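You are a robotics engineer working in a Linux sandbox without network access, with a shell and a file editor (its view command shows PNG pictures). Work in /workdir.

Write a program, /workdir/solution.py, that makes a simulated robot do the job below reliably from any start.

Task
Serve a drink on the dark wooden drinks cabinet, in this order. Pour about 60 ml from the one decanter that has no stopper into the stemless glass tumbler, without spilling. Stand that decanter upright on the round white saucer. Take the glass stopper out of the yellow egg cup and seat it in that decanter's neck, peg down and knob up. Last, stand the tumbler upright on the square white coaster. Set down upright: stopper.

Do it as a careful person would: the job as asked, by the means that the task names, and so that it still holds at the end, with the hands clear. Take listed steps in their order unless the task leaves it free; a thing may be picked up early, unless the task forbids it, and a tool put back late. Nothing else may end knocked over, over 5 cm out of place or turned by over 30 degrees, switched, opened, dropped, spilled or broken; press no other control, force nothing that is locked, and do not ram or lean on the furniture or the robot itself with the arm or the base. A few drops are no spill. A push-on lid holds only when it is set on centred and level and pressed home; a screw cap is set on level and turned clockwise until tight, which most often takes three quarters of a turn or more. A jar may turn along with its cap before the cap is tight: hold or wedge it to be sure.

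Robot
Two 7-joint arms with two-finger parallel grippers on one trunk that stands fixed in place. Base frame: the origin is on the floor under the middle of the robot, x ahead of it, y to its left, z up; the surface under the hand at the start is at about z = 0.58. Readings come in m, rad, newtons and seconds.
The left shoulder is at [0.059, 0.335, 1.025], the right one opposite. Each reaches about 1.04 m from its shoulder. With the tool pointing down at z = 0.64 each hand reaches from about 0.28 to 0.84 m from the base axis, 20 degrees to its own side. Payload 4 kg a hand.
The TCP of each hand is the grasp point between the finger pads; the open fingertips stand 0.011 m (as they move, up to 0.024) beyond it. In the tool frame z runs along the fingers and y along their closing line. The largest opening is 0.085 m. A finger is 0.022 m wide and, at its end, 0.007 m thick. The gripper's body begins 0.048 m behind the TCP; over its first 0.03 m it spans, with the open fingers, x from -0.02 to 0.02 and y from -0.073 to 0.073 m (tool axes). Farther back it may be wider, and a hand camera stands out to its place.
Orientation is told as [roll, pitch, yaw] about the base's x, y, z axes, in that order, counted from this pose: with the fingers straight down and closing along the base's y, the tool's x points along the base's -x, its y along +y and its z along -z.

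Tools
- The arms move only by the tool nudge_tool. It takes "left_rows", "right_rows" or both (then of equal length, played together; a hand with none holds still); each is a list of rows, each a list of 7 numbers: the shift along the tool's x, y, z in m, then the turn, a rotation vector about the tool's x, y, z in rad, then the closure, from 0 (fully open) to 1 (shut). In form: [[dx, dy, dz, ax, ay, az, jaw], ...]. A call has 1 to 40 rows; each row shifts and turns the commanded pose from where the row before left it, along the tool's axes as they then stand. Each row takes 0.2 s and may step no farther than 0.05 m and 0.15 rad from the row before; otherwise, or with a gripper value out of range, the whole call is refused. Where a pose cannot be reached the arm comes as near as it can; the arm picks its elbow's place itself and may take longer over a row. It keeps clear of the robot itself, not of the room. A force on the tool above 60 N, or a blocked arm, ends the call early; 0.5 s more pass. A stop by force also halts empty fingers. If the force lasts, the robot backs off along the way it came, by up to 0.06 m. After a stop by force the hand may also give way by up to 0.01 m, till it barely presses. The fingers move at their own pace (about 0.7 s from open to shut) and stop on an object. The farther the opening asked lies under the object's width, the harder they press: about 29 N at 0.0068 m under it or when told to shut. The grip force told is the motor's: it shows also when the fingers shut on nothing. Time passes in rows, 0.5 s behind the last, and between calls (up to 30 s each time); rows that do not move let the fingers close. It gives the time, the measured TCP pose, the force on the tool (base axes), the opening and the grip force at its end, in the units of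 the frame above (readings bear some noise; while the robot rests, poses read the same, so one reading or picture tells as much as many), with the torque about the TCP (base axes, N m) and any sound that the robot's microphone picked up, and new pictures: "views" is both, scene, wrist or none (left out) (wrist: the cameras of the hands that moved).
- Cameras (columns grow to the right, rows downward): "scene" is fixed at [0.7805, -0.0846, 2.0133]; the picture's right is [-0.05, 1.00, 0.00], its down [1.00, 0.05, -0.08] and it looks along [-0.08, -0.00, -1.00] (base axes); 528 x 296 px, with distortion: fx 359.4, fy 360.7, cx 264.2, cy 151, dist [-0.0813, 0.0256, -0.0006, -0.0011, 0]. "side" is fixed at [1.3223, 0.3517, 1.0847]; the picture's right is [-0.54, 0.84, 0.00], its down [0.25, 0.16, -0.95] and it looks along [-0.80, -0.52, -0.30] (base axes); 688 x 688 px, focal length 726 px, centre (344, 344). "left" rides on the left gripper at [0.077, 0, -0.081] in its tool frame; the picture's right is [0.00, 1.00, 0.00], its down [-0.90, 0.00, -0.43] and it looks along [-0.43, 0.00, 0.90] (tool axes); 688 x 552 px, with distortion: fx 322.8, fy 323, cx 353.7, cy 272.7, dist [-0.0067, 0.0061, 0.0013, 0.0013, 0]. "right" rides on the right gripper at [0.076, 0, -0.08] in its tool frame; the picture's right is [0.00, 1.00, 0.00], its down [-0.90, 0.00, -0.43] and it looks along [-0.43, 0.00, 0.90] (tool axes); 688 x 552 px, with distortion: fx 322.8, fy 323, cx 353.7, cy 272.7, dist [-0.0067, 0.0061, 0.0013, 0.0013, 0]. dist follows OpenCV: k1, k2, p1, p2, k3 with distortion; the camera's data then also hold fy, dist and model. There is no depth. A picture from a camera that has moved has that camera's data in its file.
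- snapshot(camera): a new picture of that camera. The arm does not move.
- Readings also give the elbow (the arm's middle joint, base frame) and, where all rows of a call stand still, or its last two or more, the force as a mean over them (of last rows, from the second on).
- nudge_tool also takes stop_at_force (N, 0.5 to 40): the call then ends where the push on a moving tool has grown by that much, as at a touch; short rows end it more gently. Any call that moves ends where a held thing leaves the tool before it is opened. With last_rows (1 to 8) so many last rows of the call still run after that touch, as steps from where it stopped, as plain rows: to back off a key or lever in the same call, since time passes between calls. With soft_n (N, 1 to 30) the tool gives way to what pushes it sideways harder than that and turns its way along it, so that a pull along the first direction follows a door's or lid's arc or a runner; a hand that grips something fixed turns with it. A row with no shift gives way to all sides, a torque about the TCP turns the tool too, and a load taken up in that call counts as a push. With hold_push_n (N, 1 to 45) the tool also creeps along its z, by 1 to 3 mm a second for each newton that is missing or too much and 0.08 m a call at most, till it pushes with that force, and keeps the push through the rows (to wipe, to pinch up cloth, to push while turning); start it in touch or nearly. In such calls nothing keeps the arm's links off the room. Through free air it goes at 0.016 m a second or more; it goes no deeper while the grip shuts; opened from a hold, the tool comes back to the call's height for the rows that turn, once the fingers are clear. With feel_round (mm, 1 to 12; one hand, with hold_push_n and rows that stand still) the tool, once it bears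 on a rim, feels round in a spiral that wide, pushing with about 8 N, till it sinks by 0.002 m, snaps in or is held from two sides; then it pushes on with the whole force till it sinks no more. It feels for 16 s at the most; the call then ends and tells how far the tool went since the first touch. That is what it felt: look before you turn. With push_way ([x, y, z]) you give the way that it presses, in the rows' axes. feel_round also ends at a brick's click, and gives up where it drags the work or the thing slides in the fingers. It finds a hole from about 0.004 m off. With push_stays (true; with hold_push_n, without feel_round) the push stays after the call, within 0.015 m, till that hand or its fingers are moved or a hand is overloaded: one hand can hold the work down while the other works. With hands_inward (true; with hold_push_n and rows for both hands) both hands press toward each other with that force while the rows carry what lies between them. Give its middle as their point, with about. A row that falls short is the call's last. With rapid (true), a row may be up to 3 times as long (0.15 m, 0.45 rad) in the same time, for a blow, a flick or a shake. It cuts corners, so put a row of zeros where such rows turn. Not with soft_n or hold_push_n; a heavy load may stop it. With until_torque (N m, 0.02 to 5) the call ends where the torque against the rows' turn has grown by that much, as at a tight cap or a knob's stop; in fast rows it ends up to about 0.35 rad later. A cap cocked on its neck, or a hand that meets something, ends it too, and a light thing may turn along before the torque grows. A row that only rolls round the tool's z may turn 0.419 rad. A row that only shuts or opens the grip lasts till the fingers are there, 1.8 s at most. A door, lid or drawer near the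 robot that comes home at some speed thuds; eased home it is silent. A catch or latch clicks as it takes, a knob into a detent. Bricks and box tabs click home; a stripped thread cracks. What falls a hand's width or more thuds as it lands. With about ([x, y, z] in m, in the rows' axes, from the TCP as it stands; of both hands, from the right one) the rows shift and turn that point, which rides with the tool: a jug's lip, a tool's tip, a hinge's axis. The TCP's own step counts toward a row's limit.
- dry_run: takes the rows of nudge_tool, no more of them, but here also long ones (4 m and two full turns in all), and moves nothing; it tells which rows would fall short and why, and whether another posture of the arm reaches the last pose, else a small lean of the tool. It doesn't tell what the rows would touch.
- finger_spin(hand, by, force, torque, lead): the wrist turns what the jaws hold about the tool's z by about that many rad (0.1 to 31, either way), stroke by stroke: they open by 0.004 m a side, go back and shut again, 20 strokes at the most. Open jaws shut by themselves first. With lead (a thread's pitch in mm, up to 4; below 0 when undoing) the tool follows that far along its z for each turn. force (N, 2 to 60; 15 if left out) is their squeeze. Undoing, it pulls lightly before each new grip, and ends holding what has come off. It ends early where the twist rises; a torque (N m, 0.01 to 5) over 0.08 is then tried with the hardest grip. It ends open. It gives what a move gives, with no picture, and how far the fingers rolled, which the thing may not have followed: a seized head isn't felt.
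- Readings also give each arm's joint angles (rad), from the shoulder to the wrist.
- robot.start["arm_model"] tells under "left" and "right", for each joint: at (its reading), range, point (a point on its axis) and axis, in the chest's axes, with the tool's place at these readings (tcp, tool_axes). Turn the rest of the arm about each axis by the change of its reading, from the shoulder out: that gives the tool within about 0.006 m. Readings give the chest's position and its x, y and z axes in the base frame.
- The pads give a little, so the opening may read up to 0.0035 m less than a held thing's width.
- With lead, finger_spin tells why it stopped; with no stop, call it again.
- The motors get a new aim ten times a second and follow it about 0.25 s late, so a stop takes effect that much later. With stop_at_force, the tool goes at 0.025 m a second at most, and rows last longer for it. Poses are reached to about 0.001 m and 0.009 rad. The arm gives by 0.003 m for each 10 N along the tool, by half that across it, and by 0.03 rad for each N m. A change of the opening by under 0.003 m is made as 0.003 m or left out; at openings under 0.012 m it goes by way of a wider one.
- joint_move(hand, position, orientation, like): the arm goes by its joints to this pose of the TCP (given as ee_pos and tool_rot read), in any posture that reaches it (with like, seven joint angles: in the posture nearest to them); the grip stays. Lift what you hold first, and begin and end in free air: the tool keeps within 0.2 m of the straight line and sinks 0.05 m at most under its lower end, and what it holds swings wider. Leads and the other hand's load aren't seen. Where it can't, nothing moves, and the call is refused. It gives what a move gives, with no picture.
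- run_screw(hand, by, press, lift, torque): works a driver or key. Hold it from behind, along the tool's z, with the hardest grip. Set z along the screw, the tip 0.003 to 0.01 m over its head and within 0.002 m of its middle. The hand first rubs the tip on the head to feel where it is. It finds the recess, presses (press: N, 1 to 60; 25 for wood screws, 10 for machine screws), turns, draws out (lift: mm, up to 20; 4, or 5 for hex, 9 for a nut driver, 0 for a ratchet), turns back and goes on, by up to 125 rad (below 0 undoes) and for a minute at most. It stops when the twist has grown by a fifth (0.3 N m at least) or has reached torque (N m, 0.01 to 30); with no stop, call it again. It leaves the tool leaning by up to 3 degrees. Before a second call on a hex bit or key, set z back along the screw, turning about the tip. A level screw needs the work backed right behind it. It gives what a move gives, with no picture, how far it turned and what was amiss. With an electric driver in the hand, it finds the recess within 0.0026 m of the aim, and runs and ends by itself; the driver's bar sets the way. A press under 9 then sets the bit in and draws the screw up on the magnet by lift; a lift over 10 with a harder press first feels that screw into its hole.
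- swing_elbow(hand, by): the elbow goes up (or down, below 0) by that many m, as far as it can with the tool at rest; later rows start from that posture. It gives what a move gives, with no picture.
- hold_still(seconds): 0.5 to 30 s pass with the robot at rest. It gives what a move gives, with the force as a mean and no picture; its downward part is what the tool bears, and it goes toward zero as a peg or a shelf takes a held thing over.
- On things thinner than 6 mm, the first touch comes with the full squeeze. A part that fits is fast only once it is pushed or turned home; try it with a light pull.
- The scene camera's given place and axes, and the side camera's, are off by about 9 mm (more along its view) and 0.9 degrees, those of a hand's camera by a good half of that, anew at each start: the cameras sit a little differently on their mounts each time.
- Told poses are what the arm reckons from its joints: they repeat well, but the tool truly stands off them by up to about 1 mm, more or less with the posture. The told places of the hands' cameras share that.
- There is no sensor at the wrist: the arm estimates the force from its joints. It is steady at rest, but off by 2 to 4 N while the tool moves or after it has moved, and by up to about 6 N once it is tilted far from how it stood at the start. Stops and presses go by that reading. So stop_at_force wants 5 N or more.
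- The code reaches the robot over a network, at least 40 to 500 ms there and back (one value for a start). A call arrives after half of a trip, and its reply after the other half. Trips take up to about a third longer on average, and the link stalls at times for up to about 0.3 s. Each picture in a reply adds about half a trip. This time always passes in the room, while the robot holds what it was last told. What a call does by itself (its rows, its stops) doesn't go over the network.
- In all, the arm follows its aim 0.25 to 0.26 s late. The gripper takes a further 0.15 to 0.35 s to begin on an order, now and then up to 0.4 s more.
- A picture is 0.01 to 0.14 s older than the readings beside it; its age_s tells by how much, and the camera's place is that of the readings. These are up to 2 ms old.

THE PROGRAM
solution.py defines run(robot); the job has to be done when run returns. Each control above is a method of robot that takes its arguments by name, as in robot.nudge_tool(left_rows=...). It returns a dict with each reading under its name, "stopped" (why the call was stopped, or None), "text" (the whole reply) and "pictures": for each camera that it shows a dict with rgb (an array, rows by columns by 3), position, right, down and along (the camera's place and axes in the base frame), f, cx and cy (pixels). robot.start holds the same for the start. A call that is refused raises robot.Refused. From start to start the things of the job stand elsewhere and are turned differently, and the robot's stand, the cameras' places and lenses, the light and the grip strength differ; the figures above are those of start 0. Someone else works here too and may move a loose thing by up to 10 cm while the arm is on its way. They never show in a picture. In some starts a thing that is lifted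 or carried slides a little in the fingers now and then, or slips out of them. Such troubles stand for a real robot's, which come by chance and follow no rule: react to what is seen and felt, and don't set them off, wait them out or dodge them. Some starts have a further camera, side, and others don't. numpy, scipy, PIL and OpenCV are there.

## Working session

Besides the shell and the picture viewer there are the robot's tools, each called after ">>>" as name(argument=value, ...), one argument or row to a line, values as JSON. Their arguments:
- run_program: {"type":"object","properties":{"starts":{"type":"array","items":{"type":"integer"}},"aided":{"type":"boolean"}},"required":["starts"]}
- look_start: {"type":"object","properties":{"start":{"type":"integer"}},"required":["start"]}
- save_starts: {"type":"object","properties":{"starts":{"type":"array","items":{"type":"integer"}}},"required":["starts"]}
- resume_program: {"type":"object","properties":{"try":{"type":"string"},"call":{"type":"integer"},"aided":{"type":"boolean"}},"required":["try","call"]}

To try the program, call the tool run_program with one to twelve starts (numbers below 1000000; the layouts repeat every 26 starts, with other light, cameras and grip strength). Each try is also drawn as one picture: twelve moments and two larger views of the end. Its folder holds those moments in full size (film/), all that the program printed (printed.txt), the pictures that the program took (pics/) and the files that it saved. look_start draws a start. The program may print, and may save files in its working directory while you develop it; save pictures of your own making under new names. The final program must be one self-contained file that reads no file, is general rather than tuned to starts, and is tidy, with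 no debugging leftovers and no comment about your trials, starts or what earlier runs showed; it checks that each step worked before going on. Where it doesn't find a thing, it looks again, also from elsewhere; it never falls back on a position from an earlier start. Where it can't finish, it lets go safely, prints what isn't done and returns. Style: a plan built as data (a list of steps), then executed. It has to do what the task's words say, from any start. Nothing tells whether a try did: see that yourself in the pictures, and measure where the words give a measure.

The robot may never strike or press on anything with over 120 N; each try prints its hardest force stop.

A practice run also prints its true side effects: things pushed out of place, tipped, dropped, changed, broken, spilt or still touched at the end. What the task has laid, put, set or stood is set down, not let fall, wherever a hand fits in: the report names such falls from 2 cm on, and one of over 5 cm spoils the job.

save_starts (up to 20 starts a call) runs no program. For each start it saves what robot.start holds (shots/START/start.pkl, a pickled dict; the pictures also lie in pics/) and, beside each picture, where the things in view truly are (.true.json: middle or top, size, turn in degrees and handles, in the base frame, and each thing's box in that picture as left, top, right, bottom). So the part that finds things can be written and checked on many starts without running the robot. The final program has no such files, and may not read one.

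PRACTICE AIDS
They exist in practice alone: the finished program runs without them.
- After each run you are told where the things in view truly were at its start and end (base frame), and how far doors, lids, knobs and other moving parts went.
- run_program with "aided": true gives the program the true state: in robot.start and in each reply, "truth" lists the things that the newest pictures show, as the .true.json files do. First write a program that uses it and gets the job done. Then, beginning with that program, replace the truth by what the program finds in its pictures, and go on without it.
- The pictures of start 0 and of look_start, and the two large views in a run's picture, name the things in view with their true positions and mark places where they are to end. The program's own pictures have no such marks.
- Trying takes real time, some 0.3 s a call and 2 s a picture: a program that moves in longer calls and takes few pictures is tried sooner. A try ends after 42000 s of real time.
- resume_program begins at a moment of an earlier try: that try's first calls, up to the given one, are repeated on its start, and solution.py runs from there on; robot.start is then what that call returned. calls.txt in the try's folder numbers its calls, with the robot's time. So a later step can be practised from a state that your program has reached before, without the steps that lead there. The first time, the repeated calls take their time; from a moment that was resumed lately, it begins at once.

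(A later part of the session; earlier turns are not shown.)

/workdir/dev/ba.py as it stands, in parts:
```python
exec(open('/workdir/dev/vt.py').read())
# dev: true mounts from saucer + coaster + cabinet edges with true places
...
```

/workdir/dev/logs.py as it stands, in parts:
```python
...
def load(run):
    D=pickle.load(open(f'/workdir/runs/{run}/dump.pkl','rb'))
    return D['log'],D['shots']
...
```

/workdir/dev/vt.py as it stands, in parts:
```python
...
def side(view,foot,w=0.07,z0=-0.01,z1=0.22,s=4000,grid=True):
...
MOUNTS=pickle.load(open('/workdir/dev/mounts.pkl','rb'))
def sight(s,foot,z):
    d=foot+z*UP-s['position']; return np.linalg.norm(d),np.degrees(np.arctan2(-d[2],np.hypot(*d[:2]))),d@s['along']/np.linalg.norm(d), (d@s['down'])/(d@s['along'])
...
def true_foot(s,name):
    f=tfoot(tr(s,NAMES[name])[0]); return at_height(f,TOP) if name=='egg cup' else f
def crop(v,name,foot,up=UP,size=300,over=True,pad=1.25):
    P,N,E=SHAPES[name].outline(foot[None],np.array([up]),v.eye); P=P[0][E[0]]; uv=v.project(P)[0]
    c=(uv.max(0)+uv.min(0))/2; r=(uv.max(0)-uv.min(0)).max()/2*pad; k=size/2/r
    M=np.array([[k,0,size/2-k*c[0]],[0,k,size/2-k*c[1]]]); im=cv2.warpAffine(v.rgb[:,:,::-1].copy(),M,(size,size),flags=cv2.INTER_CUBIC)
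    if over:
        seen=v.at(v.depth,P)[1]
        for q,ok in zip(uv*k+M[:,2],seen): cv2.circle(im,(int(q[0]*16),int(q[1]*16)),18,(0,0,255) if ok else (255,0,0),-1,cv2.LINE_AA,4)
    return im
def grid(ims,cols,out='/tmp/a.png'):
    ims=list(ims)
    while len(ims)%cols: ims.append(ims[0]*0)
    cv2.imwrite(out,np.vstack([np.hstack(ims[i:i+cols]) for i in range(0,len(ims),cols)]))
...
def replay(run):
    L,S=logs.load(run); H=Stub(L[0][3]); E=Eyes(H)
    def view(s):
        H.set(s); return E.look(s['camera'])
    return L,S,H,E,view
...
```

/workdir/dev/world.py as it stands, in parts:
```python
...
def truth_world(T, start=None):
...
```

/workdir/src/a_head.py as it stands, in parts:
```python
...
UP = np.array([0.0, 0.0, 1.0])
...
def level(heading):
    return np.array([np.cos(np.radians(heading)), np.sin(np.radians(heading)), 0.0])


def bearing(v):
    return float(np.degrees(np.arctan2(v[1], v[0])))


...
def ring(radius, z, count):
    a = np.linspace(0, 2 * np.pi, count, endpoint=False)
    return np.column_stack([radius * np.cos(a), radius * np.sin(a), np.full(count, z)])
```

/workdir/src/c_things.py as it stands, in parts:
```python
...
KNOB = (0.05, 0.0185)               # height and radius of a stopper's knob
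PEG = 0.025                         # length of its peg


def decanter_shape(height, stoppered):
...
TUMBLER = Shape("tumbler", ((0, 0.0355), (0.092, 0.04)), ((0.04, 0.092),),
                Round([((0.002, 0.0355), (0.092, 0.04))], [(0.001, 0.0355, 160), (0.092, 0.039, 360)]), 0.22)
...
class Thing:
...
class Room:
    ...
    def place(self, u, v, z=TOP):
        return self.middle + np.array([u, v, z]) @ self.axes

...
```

```bash
cd /workdir && sed -n 100,145p src/h_job.py; echo ------; cat dev/build.sh dev/logger.py dev/fake.py dev/fakeall.sh dev/world.py dev/truth_eyes.py dev/truth.py dev/logs.py
```

```text
    # ---- moving an empty hand

    def travel(self, hand, ways):
        """Take an empty hand to the first leg of the best of these ways that it can get to; returns that way."""
        planner, start = self.planner(hand, self.body(other(hand))), self.hands.joints(hand)
        ways = ways[planner.strain(ways.legs[0].q)[:, 0] <= 1]
        if not len(ways):
            raise Trouble(f"there is no room for the {hand} hand")
        route, way = planner.transit(start, ways.best(24), self.chance)
        self.hands.swing(hand, route)
        return way

    def park(self, hand, clear_of=NOBODY):
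        """Raise an empty hand near its own shoulder."""
        planner = self.planner(hand, joined(self.body(other(hand)), clear_of))
        side = 1 if hand == "left" else -1
        places = list(product((-30, 0, 30, 60), (0.4, 0.5), (0.0, 0.15)))
        position = np.array([planner.arm.shoulder + far * level(side * a) + z * UP for a, far, z in places])
        axes = np.array([facing(side * a, 60) for a, _, _ in places])
        self.travel(hand, planner.postures("park", position, axes, (-30, 0, 30)))

    def watch(self, hand, target, subjects, clear_of, hiders=None, dips=(35, 45, 55), distances=(0.33, 0.4, 0.48)):
        """Put an empty hand where it sees a place and is clear of the other arm's motion. Tells if it could."""
        planner = self.planner(hand, joined(self.body(other(hand)), clear_of))
        views = planner.views(target, dips, distances, subjects, hiders)
        if len(views):
            self.travel(hand, views)
        else:
            self.park(hand, clear_of)
        return len(views) > 0

    # ---- looking

    def survey(self):
        """Find the cabinet, then look along it with both hands and find what stands on it."""
        self.room = self.room or self.eyes.find_cabinet()
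        unknown = Shape("unknown", (), ((0.2, 0.26),))
        self.things = [Thing(unknown, self.room.place(0, v)) for v in np.arange(-0.4, 0.41, 0.1)]
        pictures = []
        for v_left, v_right in ((0.3, -0.25), (0.1, 0.0), (-0.1, 0.25)):
            for hand, v in zip(HANDS, (v_left, v_right)):
                planner = self.planner(hand, self.body(other(hand)))
                views = planner.views(self.room.place(0, v), (50, 60, 70), (0.48, 0.55), self.things, rolls=(0, 180))
                if len(views):
                    self.travel(hand, views)
------
#!/bin/bash
cd /workdir
case $1 in
 truth) cat src/a_head.py src/b_things.py src/c_arm.py src/d_plan.py dev/world.py dev/truth_eyes.py src/g_hands.py src/h_job.py dev/logger.py > solution.py;;
 dev) cat src/[a-h]_*.py dev/logger.py > solution.py;;
 final) cat src/[a-h]_*.py > solution.py;;
esac
python3 -c "import ast;ast.parse(open('/workdir/solution.py').read())" && wc -l solution.py


import pickle, time, traceback
class Logged:
    """dev only: keeps replies, pictures and truth"""
    def __init__(s, robot):
        s.r = robot; s.start = robot.start; s.Refused = robot.Refused; s.log = []; s.shots = []; s.known = []; s.state = {}
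        s.keep('start', {}, robot.start)
    def keep(s, name, kw, r):
        s.state.update({k: v for k, v in r.items() if k not in ('pictures', 'truth', 'text')})
        T = r.get('truth') or []
        names = {t['name'] for t in T if t['name'] != 'sherry glass'}
        new = [t for t in T if t['name'] == 'sherry glass']
        s.known = [t for t in s.known if t['name'] not in names and not (t['name'] == 'sherry glass' and any(apart(t['centre'], n['centre']) < 0.03 for n in new))] + list(T)
        import inspect
        tag = '/'.join(f.function for f in inspect.stack(0)[2:9] if f.function not in ('call', 'f', '<listcomp>', 'run', 'picture', 'trace', 'plain_run', '<module>'))
        s.log.append((name, tag, kw, {k: v for k, v in r.items() if k not in ('pictures',)}))
        for c, p in (r.get('pictures') or {}).items():
            s.shots.append(dict(p, rgb=cv2.imencode('.png', p['rgb'])[1], camera=c, tag=tag, call=len(s.log) - 1, truth=T, known=list(s.known), state=dict(s.state)))
        if r.get('stopped') and 'stop_at_force' not in kw: print('STOPPED', tag, r['stopped'])
    def __getattr__(s, name):
        def f(**kw):
            r = getattr(s.r, name)(**kw); s.keep(name, kw, r); return r
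        return f
plain_run = run
def run(robot):
    L = Logged(robot)
    try:
        plain_run(L)
    except Exception:
        traceback.print_exc(file=__import__('sys').stdout)
    finally:
        print('calls', len(L.log), 'pictures', len(L.shots), 't', L.state['t'], 'cpu', round(time.process_time()))
        pickle.dump(dict(log=L.log, shots=L.shots), open('dump.pkl', 'wb'))
# kinematic stand-in robot for testing the job logic with truth eyes
import sys, copy, numpy as np
sys.path.insert(0,'/workdir/dev'); import truth
src=open('/workdir/solution.py').read().split('import pickle, time, traceback')[0]
exec(src)
class Fake:
    class Refused(Exception): pass
    def __init__(s,i):
        s.start,s.known=truth.load(i); s.known=copy.deepcopy(s.known)
        s.arms={h:Arm(s.start['arm_model'][h],np.array(s.start['chest position'])) for h in HANDS}
        s.q={h:np.array(s.start[h+'_joint angles']) for h in HANDS}; s.w=dict.fromkeys(HANDS,0.085); s.held=None; s.n=0
    def reply(s,stopped=None):
        r=dict(stopped=stopped); s.n+=1
        for h in HANDS:
            p,R=s.arms[h].pose(s.q[h]); r.update({h+'_ee_pos':p,h+'_tool_rot':angles_of(R),h+'_joint angles':s.q[h],h+'_gripper_width':s.w[h],h+'_ft_force':0,h+'_grip_force':0})
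        return r
    def hold_still(s,seconds): return s.reply()
    def snapshot(s,camera): return dict(pictures={camera:{}})
    def joint_move(s,hand,position,orientation,like): s.q[hand]=np.array(like); return s.reply()
    def nudge_tool(s,left_rows=None,right_rows=None,stop_at_force=None):
        h='left' if left_rows else 'right'; rows=left_rows or right_rows; assert len(rows)<=40
        p,R=s.arms[h].pose(s.q[h])
        for r in rows:
            assert np.linalg.norm(r[:3])<=0.05 and np.linalg.norm(r[3:6])<=0.15,r
            p=p+R@r[:3]; R=R@turn(r[3:6]); s.q[h]=s.arms[h].approach(s.q[h][None],p[None],R[None],4)[0][0]
            if s.held and s.held[0]==h:
                t=s.held[1]; t['centre']=p+R@s.held[2]; t['foot_top_z']=[t['centre'][2]-t['size'][2]/2,0]
                if stop_at_force and len(rows)>1: break
            if r[6]==1 and not s.held:
                for t in s.known:
                    n={'sherry decanter':'decanter','tumbler':'tumbler','sherry decanter stopper':'stopper'}.get(t['name'])
                    if n and apart(t['centre'],p)<0.015 and abs(t['foot_top_z'][0]+GRASPS[n].height-p[2])<0.015: s.held=(h,t,(np.array(t['centre'])-p)@R); s.w[h]=GRASPS[n].width
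            elif r[6]<1:
                if s.held and s.held[0]==h: s.held[1]['foot_top_z'][0]-=0.008; s.held=None
                s.w[h]=0.085*(1-r[6])
        return s.reply('touch' if stop_at_force and s.held else None)
Eyes.see_in_hand=lambda *a:None
Job.meter=lambda self,tip,*a:tip(105,10)
import time,builtins
for i in [int(a) for a in sys.argv[1:]] or range(26):
    out=[]; print=lambda *a:out.append(' '.join(map(str,a)))
    f=Fake(i); t=time.time(); run(f)
    print=builtins.print
    print(i,f.n,round(time.time()-t),' | '.join(o for o in out if not o.startswith(('touch','done'))),flush=True)
export MALLOC_TRIM_THRESHOLD_=1000000000 MALLOC_MMAP_THRESHOLD_=1000000000 OMP_NUM_THREADS=1 OPENBLAS_NUM_THREADS=1; cd /workdir
(timeout 570 python3 dev/fake.py 0 1 2 3 4 5 6 7 8 9 10 11 12 > /tmp/f1 2>&1 &  timeout 570 python3 dev/fake.py 13 14 15 16 17 18 19 20 21 22 23 24 25 > /tmp/f2 2>&1; wait); cat /tmp/f1 /tmp/f2 | cut -c1-420
# truth -> Room and Things (needs the program's names in scope)
def truth_world(T, start=None):
    names={'sherry decanter':DECANTER,'tumbler':TUMBLER,'sherry decanter stopper':STOPPER,'marble coaster':COASTER,'sherry glass':GLASS}
    things=[]
    for t in T:
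        if t['name'] in names: things.append(Thing(names[t['name']],at_height(t['centre'],t['foot_top_z'][0])))
        if t['name']=='saucer': things.append(Thing(SAUCER,at_height(t['top'],TOP)))
    st=[t for t in T if t['name']=='sherry decanter stopper'][0]
    yaw=[t for t in T if t['name']=='sherry glass'][0]['yaw']
    room=Room(at_height(st['centre'],0)-(-0.11*level(yaw)+0.23*level(yaw+90)),yaw)
    things+=[Thing(EGG_CUP,at_height(st['centre'],TOP)),Thing(STOPPERED,room.place(0.08,-0.21)),Thing(STOPPERED,room.place(0.08,-0.37))]
    return room,things


class Eyes:
    def __init__(self, hands):
        self.hands = hands
    def known(self):
        return self.hands.robot.known
    def find_cabinet(self):
        return truth_world(self.known())[0]
    def find_all(self, pictures):
        return truth_world(self.known())
    def find_again(self, thing, things, pictures):
        names = {'decanter': 'sherry decanter', 'tumbler': 'tumbler', 'stopper': 'sherry decanter stopper', 'coaster': 'marble coaster', 'saucer': 'saucer'}
        t = [t for t in self.known() if t['name'] == names[thing.name]][0]
        thing.foot = at_height(t['top'], TOP) if 'top' in t else at_height(t['centre'], t['foot_top_z'][0])
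        if thing.name == 'stopper' and thing.foot[2] < 0.65:
            [t for t in things if t.name == 'egg cup'][0].foot = at_height(thing.foot, TOP)
    def see_in_hand(self, hold, picture):
        names = {'decanter': 'sherry decanter', 'tumbler': 'tumbler', 'stopper': 'sherry decanter stopper'}
        t = [t for t in self.known() if t['name'] == names[hold.thing.name]][0]
        p, R = self.hands.pose(hold.hand)
        centre = (np.array(t['centre']) - p) @ R
        print('in hand', hold.thing.name, 'shift', np.round(1000 * (centre - hold.foot - hold.up * hold.thing.height / 2), 1), 'tilt', t['tilt'], 'w', self.hands.width(hold.hand), self.hands.readings[hold.hand + '_grip_force'])
    def gauge(self, tumbler, picture):
        import cv2
        d = tumbler.foot + 0.02 * UP - picture['position']; z = d @ picture['along']
        u, v = int(picture['cx'] + picture['f'] * (d @ picture['right']) / z), int(picture['cy'] + picture['f'] * (d @ picture['down']) / z)
        r = int(0.03 * picture['f'] / z)
        crop = lambda p: cv2.blur(p['rgb'][v - r:v + r, u - r:u + r, 0].astype(float), (3, 3))
        ref = crop(picture)
        def seen(p):
            ratio = crop(p) / ref
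            return float(np.mean(ratio / np.percentile(ratio, 80) < 0.8))
        return seen
import pickle, json, glob, numpy as np
def load(i):
    s=pickle.load(open(f'/workdir/shots/{i}/start.pkl','rb'))
    T={}
    for f in glob.glob(f'/workdir/shots/{i}/pics/*.true.json'):
        for t in json.load(open(f))['things']:
            T[(t['name'],tuple(t.get('centre',t.get('top'))))]=t
    return s,[T[k] for k in sorted(T)]
def frame(T):
    g=lambda n:[t for t in T if t['name']==n]
    a=np.radians(g('sherry glass')[0]['yaw']); R=np.array([[np.cos(a),-np.sin(a)],[np.sin(a),np.cos(a)]])
    b=g('brandy decanter stopper')+g('brandy decanter')
    o=np.array(b[0]['centre'][:2]) if b else np.array(g('sherry decanter stopper')[0]['centre'][:2])-R@[-0.19,0.44]
    return o,R
import pickle, cv2, numpy as np
def load(run):
    D=pickle.load(open(f'/workdir/runs/{run}/dump.pkl','rb'))
    return D['log'],D['shots']
def dec(s):
    s=dict(s)
    if s['rgb'].ndim<3: s['rgb']=cv2.imdecode(s['rgb'],cv2.IMREAD_COLOR)
    return s
```

```bash
cd /workdir && cat dev/vt.py dev/mont.py; ls runs runs/008_start0 | head -60; ls runs/008_start0/pics | head -80
```

```text
# vision test helpers
import sys,time; sys.path.insert(0,'/workdir/dev')
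import logs
import glob
for _f in sorted(glob.glob('/workdir/src/[a-g]_*.py')): exec(compile(open(_f).read(),_f,'exec'))
STOPPERED=decanter_shape(0.21,True)
SHAPES={x.name:x for x in (DECANTER,TUMBLER,STOPPER,EGG_CUP,SAUCER,COASTER,GLASS)}
exec(open('/workdir/dev/world.py').read())
def tr(s,name,key='known'):
    return [t for t in s[key] if t['name']==name]
def tfoot(t):
    return at_height(t['top'],TOP) if 'top' in t else at_height(t['centre'],t['foot_top_z'][0])
def draw(view,P,im=None,col=(0,0,255),k=1):
    if im is None: im=cv2.resize(view.rgb[:,:,::-1].astype(np.uint8),None,fx=k,fy=k,interpolation=cv2.INTER_CUBIC)
    for u,v in view.project(np.asarray(P).reshape(-1,3))[0]:
        if abs(u)<3000 and abs(v)<3000: cv2.circle(im,(int(((u+.5)*k-.5)*16),int(((v+.5)*k-.5)*16)),14,col,-1,cv2.LINE_AA,4)
    return im
def side(view,foot,w=0.07,z0=-0.01,z1=0.22,s=4000,grid=True):
    d=(foot-view.frame()[0])*[1,1,0]; d/=np.linalg.norm(d); r=np.array([d[1],-d[0],0])
    a=np.arange(-w,w,1/s); z=np.arange(z1,z0,-1/s)
    P=foot+a[None,:,None]*r+z[:,None,None]*UP
    uv=view.project(P)[0].astype(np.float32)
    im=cv2.remap(view.rgb[:,:,::-1].copy(),uv,None,cv2.INTER_CUBIC).clip(0,255).astype(np.uint8)
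    if grid:
      for zz in np.arange(0,z1,0.01):
        y=int((z1-zz)*s); cv2.putText(im,'%d'%round(zz*1000),(2,y+4),0,0.4,(0,0,255))
        for aa in np.arange(-0.06,0.061,0.01): cv2.circle(im,(int((aa+w)*s),y),1,(0,0,255),-1)
    return im
import pickle
MOUNTS=pickle.load(open('/workdir/dev/mounts.pkl','rb'))
def sight(s,foot,z):
    d=foot+z*UP-s['position']; return np.linalg.norm(d),np.degrees(np.arctan2(-d[2],np.hypot(*d[:2]))),d@s['along']/np.linalg.norm(d), (d@s['down'])/(d@s['along'])
NAMES={'decanter':'sherry decanter','tumbler':'tumbler','stopper':'sherry decanter stopper','coaster':'marble coaster','saucer':'saucer','stemmed glass':'sherry glass','egg cup':'sherry decanter stopper'}
def true_foot(s,name):
    f=tfoot(tr(s,NAMES[name])[0]); return at_height(f,TOP) if name=='egg cup' else f
def crop(v,name,foot,up=UP,size=300,over=True,pad=1.25):
    P,N,E=SHAPES[name].outline(foot[None],np.array([up]),v.eye); P=P[0][E[0]]; uv=v.project(P)[0]
    c=(uv.max(0)+uv.min(0))/2; r=(uv.max(0)-uv.min(0)).max()/2*pad; k=size/2/r
    M=np.array([[k,0,size/2-k*c[0]],[0,k,size/2-k*c[1]]]); im=cv2.warpAffine(v.rgb[:,:,::-1].copy(),M,(size,size),flags=cv2.INTER_CUBIC)
    if over:
        seen=v.at(v.depth,P)[1]
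        for q,ok in zip(uv*k+M[:,2],seen): cv2.circle(im,(int(q[0]*16),int(q[1]*16)),18,(0,0,255) if ok else (255,0,0),-1,cv2.LINE_AA,4)
    return im
def grid(ims,cols,out='/tmp/a.png'):
    ims=list(ims)
    while len(ims)%cols: ims.append(ims[0]*0)
    cv2.imwrite(out,np.vstack([np.hstack(ims[i:i+cols]) for i in range(0,len(ims),cols)]))
class Stub(Hands):
    def __init__(s,start): s.arms={h:Arm(start['arm_model'][h],np.array(start['chest position'])) for h in HANDS}
    def set(s,shot): s.readings=shot['state']; s.shot=shot
    def picture(s,c): return logs.dec(s.shot)
def replay(run):
    L,S=logs.load(run); H=Stub(L[0][3]); E=Eyes(H)
    def view(s):
        H.set(s); return E.look(s['camera'])
    return L,S,H,E,view
def toolview(s,mounts):
    s=logs.dec(s); h=s['camera']; p=np.array(s['state'][h+'_ee_pos']); R=axes_of(s['state'][h+'_tool_rot'])
    return View(dict(s,position=(s['position']-p)@R,**{k:s[k]@R for k in ('right','down','along')}),mounts)

def surveyed(run):
    L,S,H,E,view=replay(run); sv=[s for s in S if 'survey' in s['tag'] and s['camera'] in HANDS]
    scene=view(S[0]); V=[view(s) for s in sv]; E.find_cabinet([scene]); things=E.find_all(V+[scene])
    return L,S,H,E,view,things
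import sys, glob, cv2, numpy as np, os
def mont(files, out, cols=3, W=520):
    ims=[]
    for f in files:
        im=cv2.imread(f) if isinstance(f,str) else f
        H=int(W*552/688)
        k=min(W/im.shape[1],H/im.shape[0]); r=cv2.resize(im,None,fx=k,fy=k,interpolation=cv2.INTER_AREA)
        c=np.zeros((H,W,3),np.uint8); c[:r.shape[0],:r.shape[1]]=r[:H,:W]
        if isinstance(f,str): cv2.putText(c,os.path.basename(f),(5,20),0,0.6,(0,0,255),2)
        ims.append(c)
    while len(ims)%cols: ims.append(ims[0]*0)
    cv2.imwrite(out,np.vstack([np.hstack(ims[i:i+cols]) for i in range(0,len(ims),cols)]))
if __name__=="__main__":
    mont(sys.argv[3:],sys.argv[1],int(sys.argv[2]),1560//int(sys.argv[2]))
runs:
003_start0
004_start0
005_start0
006_start0
007_start0
008_start0
008_start2
008_start3
008_start7

runs/008_start0:
calls.txt
dump.pkl
film
film.png
pics
printed.txt
solution.py
000_left.json
000_left.png
000_right.json
000_right.png
000_scene.json
000_scene.png
000_side.json
000_side.png
003_left.json
003_left.png
006_left.json
006_left.png
010_right.json
010_right.png
012_left.json
012_left.png
014_right.json
014_right.png
017_left.json
017_left.png
019_right.json
019_right.png
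036_left.json
036_left.png
037_right.json
037_right.png
039_left.json
039_left.png
040_right.json
040_right.png
045_right.json
045_right.png
048_left.json
048_left.png
055_left.json
055_left.png
056_right.json
056_right.png
059_left.json
059_left.png
061_left.json
061_left.png
062_right.json
062_right.png
066_left.json
066_left.png
069_left.json
069_left.png
073_left.json
073_left.png
076_left.json
076_left.png
080_left.json
080_left.png
083_left.json
083_left.png
087_left.json
087_left.png
090_left.json
090_left.png
093_left.json
093_left.png
097_left.json
097_left.png
100_left.json
100_left.png
104_left.json
104_left.png
107_left.json
107_left.png
110_left.json
110_left.png
111_right.json
111_right.png
115_left.json
115_left.png
119_left.json
119_left.png
122_left.json
122_left.png
```

View /workdir/start0/pics/000_side.png

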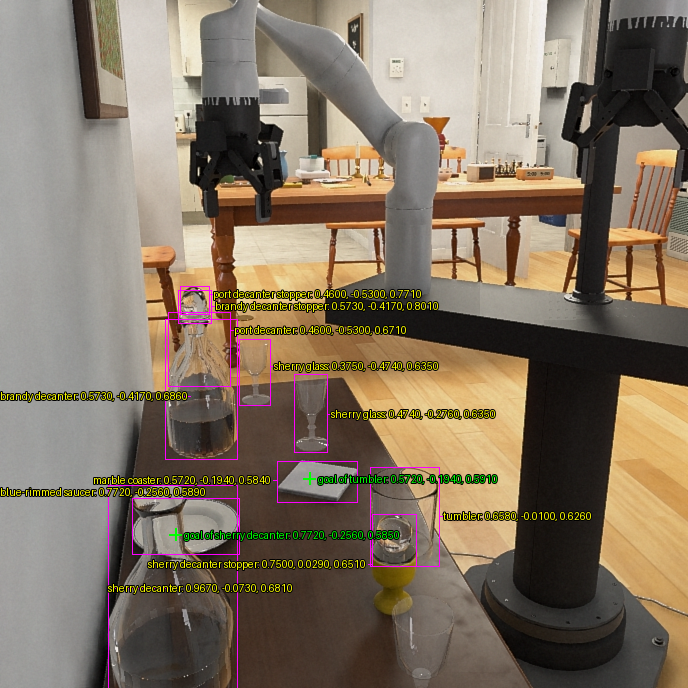

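View /workdir/runs/008_start0/film.png

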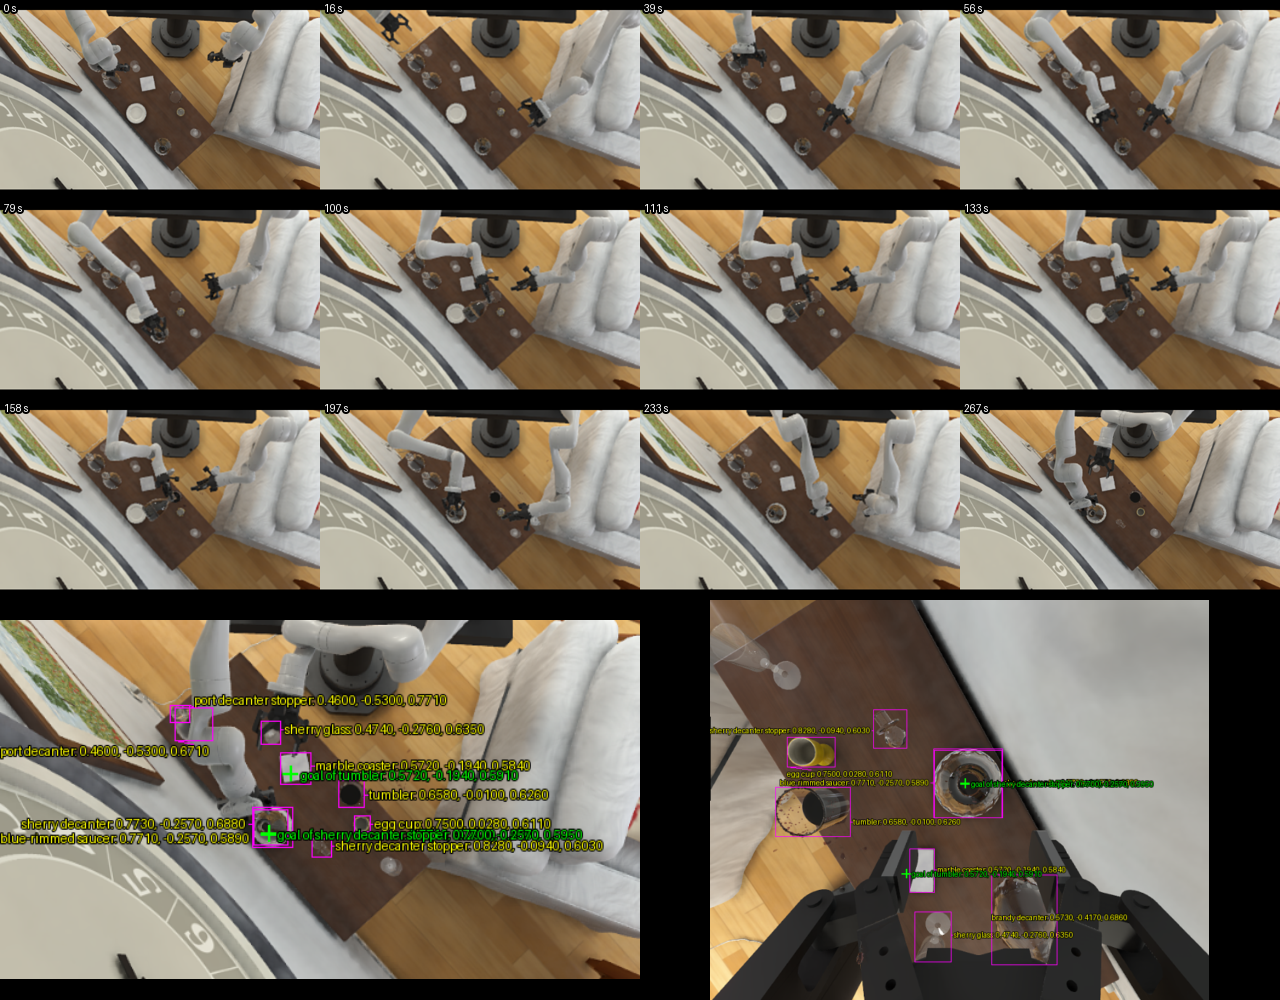

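```bash
cd /workdir && cat runs/008_start0/printed.txt | cut -c1-220; python3 - <<'E'
import sys; sys.path.insert(0,'dev'); import logs
L,S=logs.load('008_start0')
for n,tag,kw,r in L:
    if kw.get('stop_at_force'): print(n,tag,r['stopped'],'|',r['text'][:500].replace('\n',' ; ')); 
E
```

```text
find the things on the cabinet: the right arm did not get there: it took another posture
done: find the things on the cabinet
pour plan right 4.4 saucer
pour about 60 ml into the tumbler: the right arm did not get there: it took another posture
pour plan right 4.4 saucer
in hand decanter shift [ 0.5 -0.  -0.2] tilt 0 w 0.0335 28.8
pour plan right 4.06 saucer
in hand decanter shift [-1.5  0.2  1.4] tilt 1 w 0.0328 29.2
tilt 79.5 0.0 0.0352
tilt 81.0 0.0 0.0352
tilt 82.5 0.0 0.0355
tilt 84.0 0.0 0.0355
tilt 85.5 0.0 0.0355
tilt 87.0 0.0 0.0355
tilt 88.5 0.0 0.0355
tilt 90.0 0.0 0.0355
tilt 91.5 0.0 0.036
tilt 93.0 0.0 0.036
tilt 94.5 0.0 0.036
tilt 96.0 0.0 0.036
tilt 97.5 0.043 0.036
tilt 99.0 0.494 0.0365
tilt 100.0 0.548 0.0365
tilt 101.0 0.509 0.0365
tilt 102.0 0.401 0.0365
tilt 103.0 0.493 0.0365
done: pour about 60 ml into the tumbler
move decanter right on saucer 0.54
in hand decanter shift [-5.2  0.3  1.9] tilt 2 w 0.0328 29.2
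touch decanter True [ 0.4 -0.9  8.7] [2.9, 0.6, -8.4]
done: stand the decanter on the saucer
move stopper right on decanter 2.34
in hand stopper shift [-0.7  1.8 -0.8] tilt 1 w 0.0395 29.1
move stopper right on decanter 2.34
in hand stopper shift [-0.2  1.3 -0.7] tilt 1 w 0.0395 28.8
touch stopper True [ 2.4  0.3 13.2] [-0.4, 1.2, 1.1]
seat the stopper in the decanter: the stopper has moved
move stopper left on decanter inf
seat the stopper in the decanter: no way to move the stopper
move stopper left on decanter inf
seat the stopper in the decanter: no way to move the stopper
move stopper left on decanter inf
seat the stopper in the decanter: no way to move the stopper
move stopper left on decanter inf
seat the stopper in the decanter: no way to move the stopper
not done: seat the stopper in the decanter; stand the tumbler on the coaster; take the hands clear
calls 161 pictures 61 t 266.6 cpu 12
nudge_tool touch/take/pour None | t: 65.0 ; left_ee_pos: [0.8312, 0.0548, 0.8091] ; left_tool_rot: [1.005, 0.248, -2.143] ; left_ft_force: [-1.2, 1.0, -0.2] ; left_wrist_torque: [-0.14, -0.19, -0.08] ; left_gripper_width: 0.0853 ; left_grip_force: 0.0 ; left_joint angles: [-0.002, 1.178, -0.578, 1.421, -0.328, -0.426, -0.438] ; left_elbow: [0.447, 0.3371, 1.189] ; right_ee_pos: [0.9676, -0.073, 0.7517] ; right_tool_rot: [-0.007, 1.218, -2.658] ; right_ft_force: [0.6, -0.2, 0.7] ; right_wrist_torque: [-0.28, 0.12, -0.12] ; right_gripper_width: 0.0752 ; righ
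nudge_tool touch/put/move/stand stopped in row 5 (right hand): the force on the tool changed by as much as was asked; the commanded pose now lies on the row's line, as far along as the tool got | t: 196.7 ; left_ee_pos: [0.7887, 0.0519, 0.8093] ; left_tool_rot: [1.01, 0.246, -2.93] ; left_ft_force: [-0.8, 0.8, -0.7] ; left_wrist_torque: [-0.28, -0.02, -0.13] ; left_gripper_width: 0.0853 ; left_grip_force: 0.0 ; left_joint angles: [0.269, 1.257, 0.527, 1.07, -1.765, 1.225, 0.805] ; left_elbow: [0.4479, 0.2291, 1.152] ; right_ee_pos: [0.7728, -0.2549, 0.765] ; right_tool_rot: [0.009, 1.222, 3.077] ; right_ft_force: [2.9, 0.6, -8.4] ; right_wrist_torque: [-0.31, -0.25, -0.37] ; right_gripper_width: 0.0328 ; right_grip
nudge_tool touch/take/move/stand None | t: 226.7 ; left_ee_pos: [0.786, 0.197, 0.8925] ; left_tool_rot: [0.658, 0.36, 3.001] ; left_ft_force: [-1.3, -0.2, -0.6] ; left_wrist_torque: [-0.16, -0.27, 0.07] ; left_gripper_width: 0.0853 ; left_grip_force: 0.1 ; left_joint angles: [0.075, 1.114, 0.529, 0.82, -1.241, 1.393, 0.759] ; left_elbow: [0.4382, 0.3081, 1.2081] ; right_ee_pos: [0.7485, 0.028, 0.6735] ; right_tool_rot: [0.0, 0.345, -2.662] ; right_ft_force: [0.4, 1.0, 0.9] ; right_wrist_torque: [-0.23, 0.23, -0.07] ; right_gripper_width: 0.0655 ; right_grip_forc
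nudge_tool touch/put/move/stand stopped in row 7 (right hand): the force on the tool changed by as much as was asked; the commanded pose now lies on the row's line, as far along as the tool got | t: 262.7 ; left_ee_pos: [0.5721, -0.2237, 0.8724] ; left_tool_rot: [-0.03, 1.401, 2.949] ; left_ft_force: [-0.5, 0.7, -0.9] ; left_wrist_torque: [-0.06, -0.01, -0.18] ; left_gripper_width: 0.0853 ; left_grip_force: 0.1 ; left_joint angles: [0.695, 1.438, -0.977, 1.421, 2.601, 1.705, -2.164] ; left_elbow: [0.385, 0.0702, 1.086] ; right_ee_pos: [0.7737, -0.2571, 0.8321] ; right_tool_rot: [0.005, 0.354, -2.866] ; right_ft_force: [-0.4, 1.2, 1.1] ; right_wrist_torque: [-0.24, 0.05, -0.08] ; right_gripper_width: 0.0395 ; right_
```

```bash
cd /workdir && python3 - <<'E'
s=open('src/g_eyes.py').read()
s+='''

class Gauge:
    """Reads the level in the tumbler from a camera at rest: the drink darkens the far wall up to its surface."""

    HEIGHTS = np.arange(0.008, 0.06, 0.0005)
    BAND = 8                        # so many heights below an edge are compared with as many above it

    def __init__(self, tumbler, view):
        outward = np.array([level(bearing(tumbler.foot - view.eye) + a) for a in range(-60, 61, 4)])
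        heights = self.HEIGHTS[:, None, None]
        self.wall = tumbler.foot + heights * UP + np.interp(heights, *np.transpose(BOWL)) * outward
        self.before = self.brightness(view)

    @staticmethod
    def brightness(view):
        return cv2.GaussianBlur(view.rgb[..., 0].astype(np.float32), (0, 0), 0.8) + 2

    def read(self, view):
        """The millilitres in the tumbler, or None where no drink shows above what was there before."""
        ratio = self.brightness(view) / self.before
        darker, seen = view.at(1 - ratio / np.median(ratio[::4, ::4]), self.wall)
        darker = cv2.blur(darker.clip(-0.1, 0.25), (3, 1))
        sums = np.cumsum(np.pad(darker, ((1, 0), (0, 0))), axis=0)
        bands = (sums[self.BAND:] - sums[:-self.BAND]) / self.BAND
        edges = bands[:-self.BAND] - np.abs(bands[self.BAND:])
        clear = (edges.max(axis=0) > 0.06) & seen.all(axis=0)
        surfaces = self.HEIGHTS[edges.argmax(axis=0)[clear] + self.BAND] - 0.00025
        if clear.mean() < 0.3:
            return None
        surfaces = surfaces[np.abs(surfaces - np.median(surfaces)) < 0.002]
        if len(surfaces) < 0.25 * len(clear):
            return None
        floor, surface = BOWL[0][0], surfaces.mean()
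        return max(0.0, 1e6 * np.pi * np.interp((floor + surface) / 2, *np.transpose(BOWL)) ** 2 * (surface - floor))
'''
open('src/g_eyes.py','w').write(s)
s=open('src/c_things.py').read()
s=s.replace('''PEG = 0.025                         # length of its peg
''','''PEG = 0.025                         # length of its peg
BOWL = ((0.0148, 0.0334), (0.092, 0.0372))      # height and radius of the tumbler's inside, at its floor and rim
''')
open('src/c_things.py','w').write(s)
E
cat > /tmp/g.py <<'E'
exec(open('/workdir/dev/vt.py').read())
ims=[]
for run in ('008_start0','008_start2','008_start3','008_start7'):
    L,S,H,E,view=replay(run); E.mounts.update(MOUNTS[run] if run in MOUNTS else {})
    M=[s for s in S if s['tag'].startswith('meter')]; cam=M[0]['camera']; M=[s for s in M if s['camera']==cam]
    tb=Thing(TUMBLER,true_foot(M[0],'tumbler')); v0=view(M[0]); 
    fit,foot=None,None
    E.room=truth_world(M[0]['known'])[0]; fit,foot=E.place(TUMBLER,[v0],tb.foot,0.012)
    G=Gauge(tb,v0); out=[]
    for s in M[1:]:
        v=view(s); r=G.read(v); out.append('-' if r is None else '%.0f@%.1f'%(r,s['state']['t']))
    print(run,np.round(sight(M[0],tb.foot,0.03),2),round(fit,2),np.round((foot-tb.foot)*1000,1),' '.join(out))
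    for s in (M[0],M[-7],M[-1]): ims.append(crop(view(s),'tumbler',tb.foot,over=False,size=330))
grid(ims,4 if 0 else 6)
print(MOUNTS.keys())
E
python3 /tmp/g.py
```

```text
008_start0 [ 0.28 43.95  1.   -0.  ] 0.41 [ 1.1 -2.2  0. ] - - - - - - - - - - - - - 10@139.2 30@144.0 - 72@153.6 - - - 95@163.3
008_start2 [ 0.42 44.02  1.    0.  ] 0.48 [0.8 0.5 0. ] - - - - - - - - - - 13@132.9 33@137.8 77@142.7 79@147.5 87@152.3 98@153.8 94@155.6 93@157.4
008_start3 [ 0.28 28.12  1.    0.  ] 0.46 [0.6 1.1 0. ] - - - - - - - - - - 13@172.6 27@178.0 48@183.5 65@189.0 65@191.1 63@193.4 62@195.7
008_start7 [ 0.42 28.13  1.    0.  ] 0.25 [12.8 12.5  0. ] - - - - - - - - 0@231.9 12@238.2 28@243.9 44@249.6 57@255.2 57@257.4 56@259.9 55@262.3
dict_keys(['008_start0', '008_start2', '008_start3', '008_start7'])
```

View /tmp/a.png

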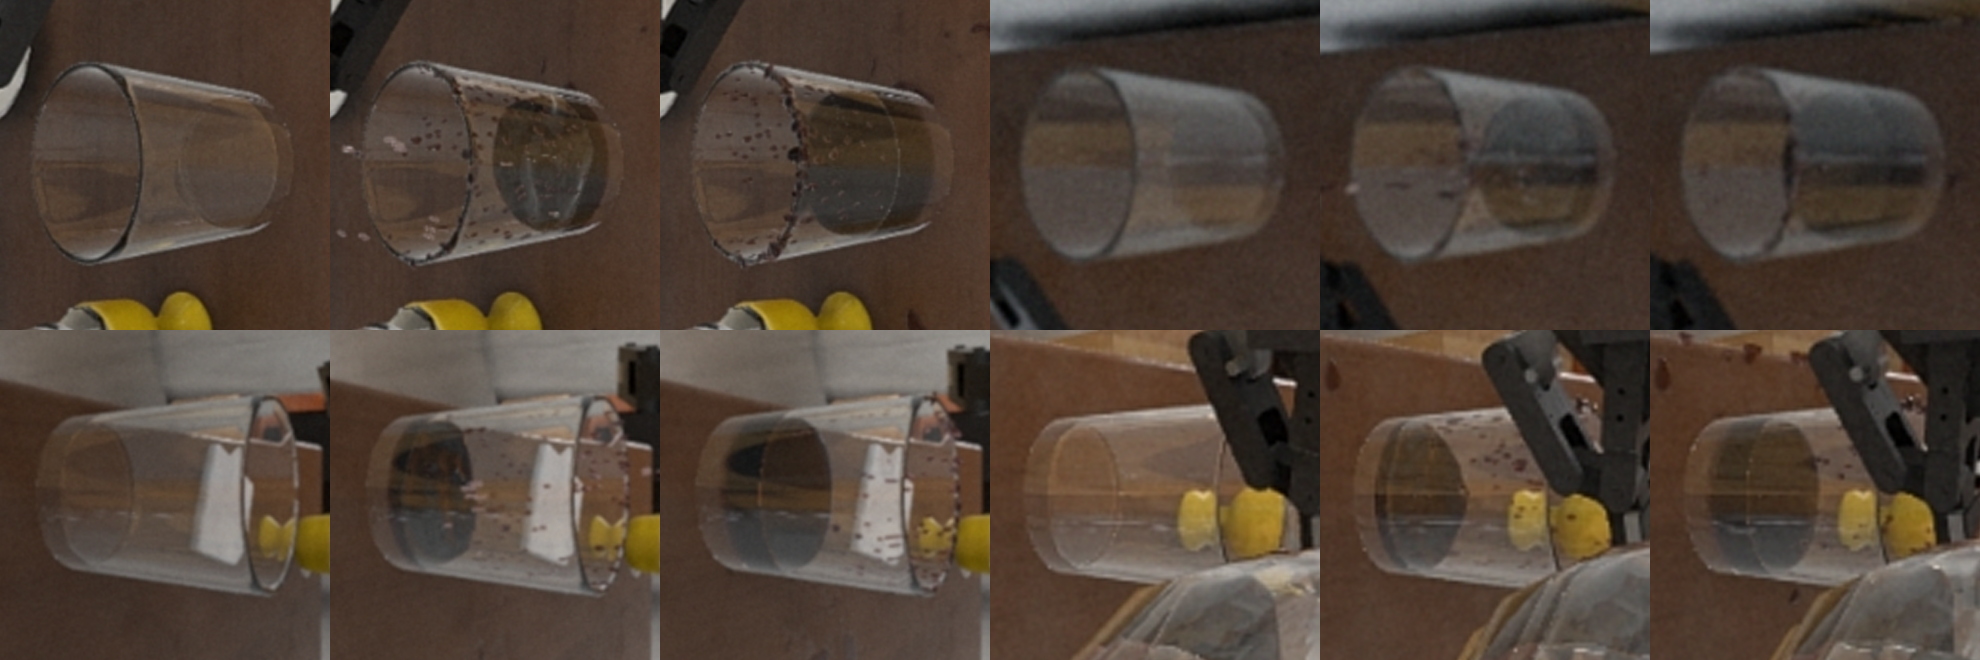

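```bash
cd /workdir && python3 - <<'E'
s=open('src/g_eyes.py').read()
s=s[:s.index('class Gauge:')]+'''class Gauge:
    """Reads the tumbler from a camera at rest: the drink darkens it, from its floor in front to the surface behind."""

    BAND = 8                        # so many steps on one side of an edge are compared with as many on the other

    def __init__(self, tumbler, view):
        self.foot, self.eye = tumbler.foot, view.eye
        self.before, self.floors = self.brightness(view), []

    @staticmethod
    def brightness(view):
        return cv2.GaussianBlur(view.rgb[..., 0].astype(np.float32), (0, 0), 0.8) + 2

    def edge(self, view, darkening, heights, side):
        """The height on the far (1) or near (-1) wall at which the darkening ends, along these heights; or None."""
        outward = side * np.array([level(bearing(self.foot - self.eye) + a) for a in range(-52, 53, 4)])
        z = heights[:, None, None]
        darker, seen = view.at(darkening, self.foot + z * UP + np.interp(z, *np.transpose(BOWL)) * outward)
        sums = np.cumsum(np.pad(cv2.blur(darker.clip(-0.1, 0.2), (3, 1)), ((1, 0), (0, 0))), axis=0)
        bands = (sums[self.BAND:] - sums[:-self.BAND]) / self.BAND
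        edges = bands[:-self.BAND] - bands[self.BAND:].clip(0)
        found = (heights[:-1] + np.diff(heights) / 2)[edges.argmax(axis=0) + self.BAND - 1]
        agreed = np.abs(found - found[:, None]) < 0.0016
        agreed &= (edges.max(axis=0) > 0.05) & seen.all(axis=0)
        most = agreed[agreed.sum(axis=1).argmax()]
        return float(found[most].mean()) if most.mean() > 0.3 else None

    def read(self, view):
        """The millilitres in the tumbler, or None where no drink shows above what was there at first."""
        ratio = self.brightness(view) / self.before
        darkening, floor = 1 - ratio / np.median(ratio[::4, ::4]), BOWL[0][0]
        surface = self.edge(view, darkening, np.arange(0.006, 0.056, 0.0005), 1)
        if surface is None:
            return None
        seen_floor = self.edge(view, darkening, floor + np.arange(0.009, -0.009, -0.0005), -1)
        self.floors += [seen_floor] * (seen_floor is not None)
        depth = max(surface - np.median(self.floors or [floor]), 0.0)
        return 1e6 * np.pi * np.interp(floor + depth / 2, *np.transpose(BOWL)) ** 2 * depth
'''
open('src/g_eyes.py','w').write(s)
E
cat > /tmp/g.py <<'E'
exec(open('/workdir/dev/vt.py').read())
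ims=[]
for run in ('008_start0','008_start2','008_start3','008_start7'):
    L,S,H,E,view=replay(run); E.mounts.update(MOUNTS[run] if run in MOUNTS else {})
    M=[s for s in S if s['tag'].startswith('meter')]; cam=M[0]['camera']; M=[s for s in M if s['camera']==cam]
    V=[view(s) for s in M]
    for off in (0,0.003,-0.003):
        tb=Thing(TUMBLER,true_foot(M[0],'tumbler')); tb.foot=tb.foot+off*level(bearing(tb.foot-V[0].eye)+30)
        G=Gauge(tb,V[0]); out=[]
        for s,v in zip(M[1:],V[1:]):
            r=G.read(v); out.append('-' if r is None else '%.0f'%(r))
        print(run,off,' '.join(out),np.round(np.array(G.floors)*1000,1))
E
python3 /tmp/g.py
```

```text
008_start0 0 - - - - - - - - - - - - - 20 48 67 87 - 131 111 107 [11.2 10.8 10.8 10.8 12.1 12.1 12.1]
008_start0 0.003 - - - - - - - - - - - - - 15 45 61 81 - - - 105 [10.6 10.  10.  10.  10.5]
008_start0 -0.003 - - - - - - - - - - - - - 18 42 63 83 121 121 123 123 [13.6 14.  13.9 14.  13.9 15.4 15.3 15.4]
008_start2 0 - - - - - - - - - - 31 52 99 98 108 116 112 113 [10.2 10.1 10.1 10.  10.2 10.1 11.2 11.2]
008_start2 0.003 - - - - - - - - - - 23 43 92 94 100 109 104 105 [10.4 10.  10.  10.  10.  10.  10.2 10. ]
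008_start2 -0.003 - - - - - - - - - - 33 53 96 95 108 115 112 112 [12.3 12.3 12.2 12.5 12.7 12.6 13.6 13.8]
008_start3 0 - - - - - - - - - 0 30 44 63 73 82 79 79 [10.7 10.7 10.7 10.7 10.7 11.7 11.6]
008_start3 0.003 - - - - - - - - - - 23 41 61 74 80 77 77 [10.  10.  10.  10.  10.  10.1 10.1]
008_start3 -0.003 - - - - - - - - - 0 27 38 62 70 79 76 76 [12.6 12.6 12.5 12.5 12.5 13.5 13.5]
008_start7 0 - - - - - - - - 3 24 46 64 76 76 76 75 [13.4 10.  10.  10.  10.  10.3 10.2 10.3]
008_start7 0.003 - - - - - - - - 8 26 42 58 72 72 72 71 [11.1 10.  10.  10.  10.  10.  10.  10. ]
008_start7 -0.003 - - - - - - - - 0 21 47 64 76 77 76 74 [15.9 11.  11.  11.  11.1 11.9 11.9 12. ]
```

```bash
cd /workdir && cat > /tmp/g.py <<'E'
exec(open('/workdir/dev/vt.py').read())
ims=[]
for run,idx in (('008_start3',(10,11,12,17)),('008_start7',(9,10,11,16)),('008_start0',(13,14,15,21))):
    L,S,H,E,view=replay(run); E.mounts.update(MOUNTS[run] if run in MOUNTS else {})
    M=[s for s in S if s['tag'].startswith('meter')]; cam=M[0]['camera']; M=[s for s in M if s['camera']==cam]
    V=[view(s) for s in M]; f=true_foot(M[0],'tumbler')
    def sd(v): return side(v,f,w=0.045,z0=-0.028,z1=0.068,s=3600,grid=False).astype(np.float32)
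    a=sd(V[0]); row=[(a*2).clip(0,255).astype(np.uint8)]
    for i in idx:
        b=sd(V[i]); r=cv2.GaussianBlur(b[...,2],(0,0),1.5)/cv2.GaussianBlur(a[...,2],(0,0),1.5); r/=np.median(r[:, :15])
        row.append(cv2.cvtColor(((r-0.6)*450).clip(0,255).astype(np.uint8),cv2.COLOR_GRAY2BGR))
    d=(f-V[0].eye)*[1,1,0]; far=np.linalg.norm(d); d/=far; rt=np.array([d[1],-d[0],0])
    for im in row:
        for z,col in ((0.0148,(0,0,255)),(0.0,(255,0,0))):
            for p in f+ring(0.0334 if z else 0.0355,z,36):
                t=far/((p-V[0].eye)@d); q=V[0].eye+t*(p-V[0].eye)-f
                cv2.circle(im,(int((q@rt+0.045)*3600),int((0.068-q[2])*3600)),1,col,-1)
    ims+=row
grid(ims,5)
E
python3 /tmp/g.py
```

```text
(no output)
```

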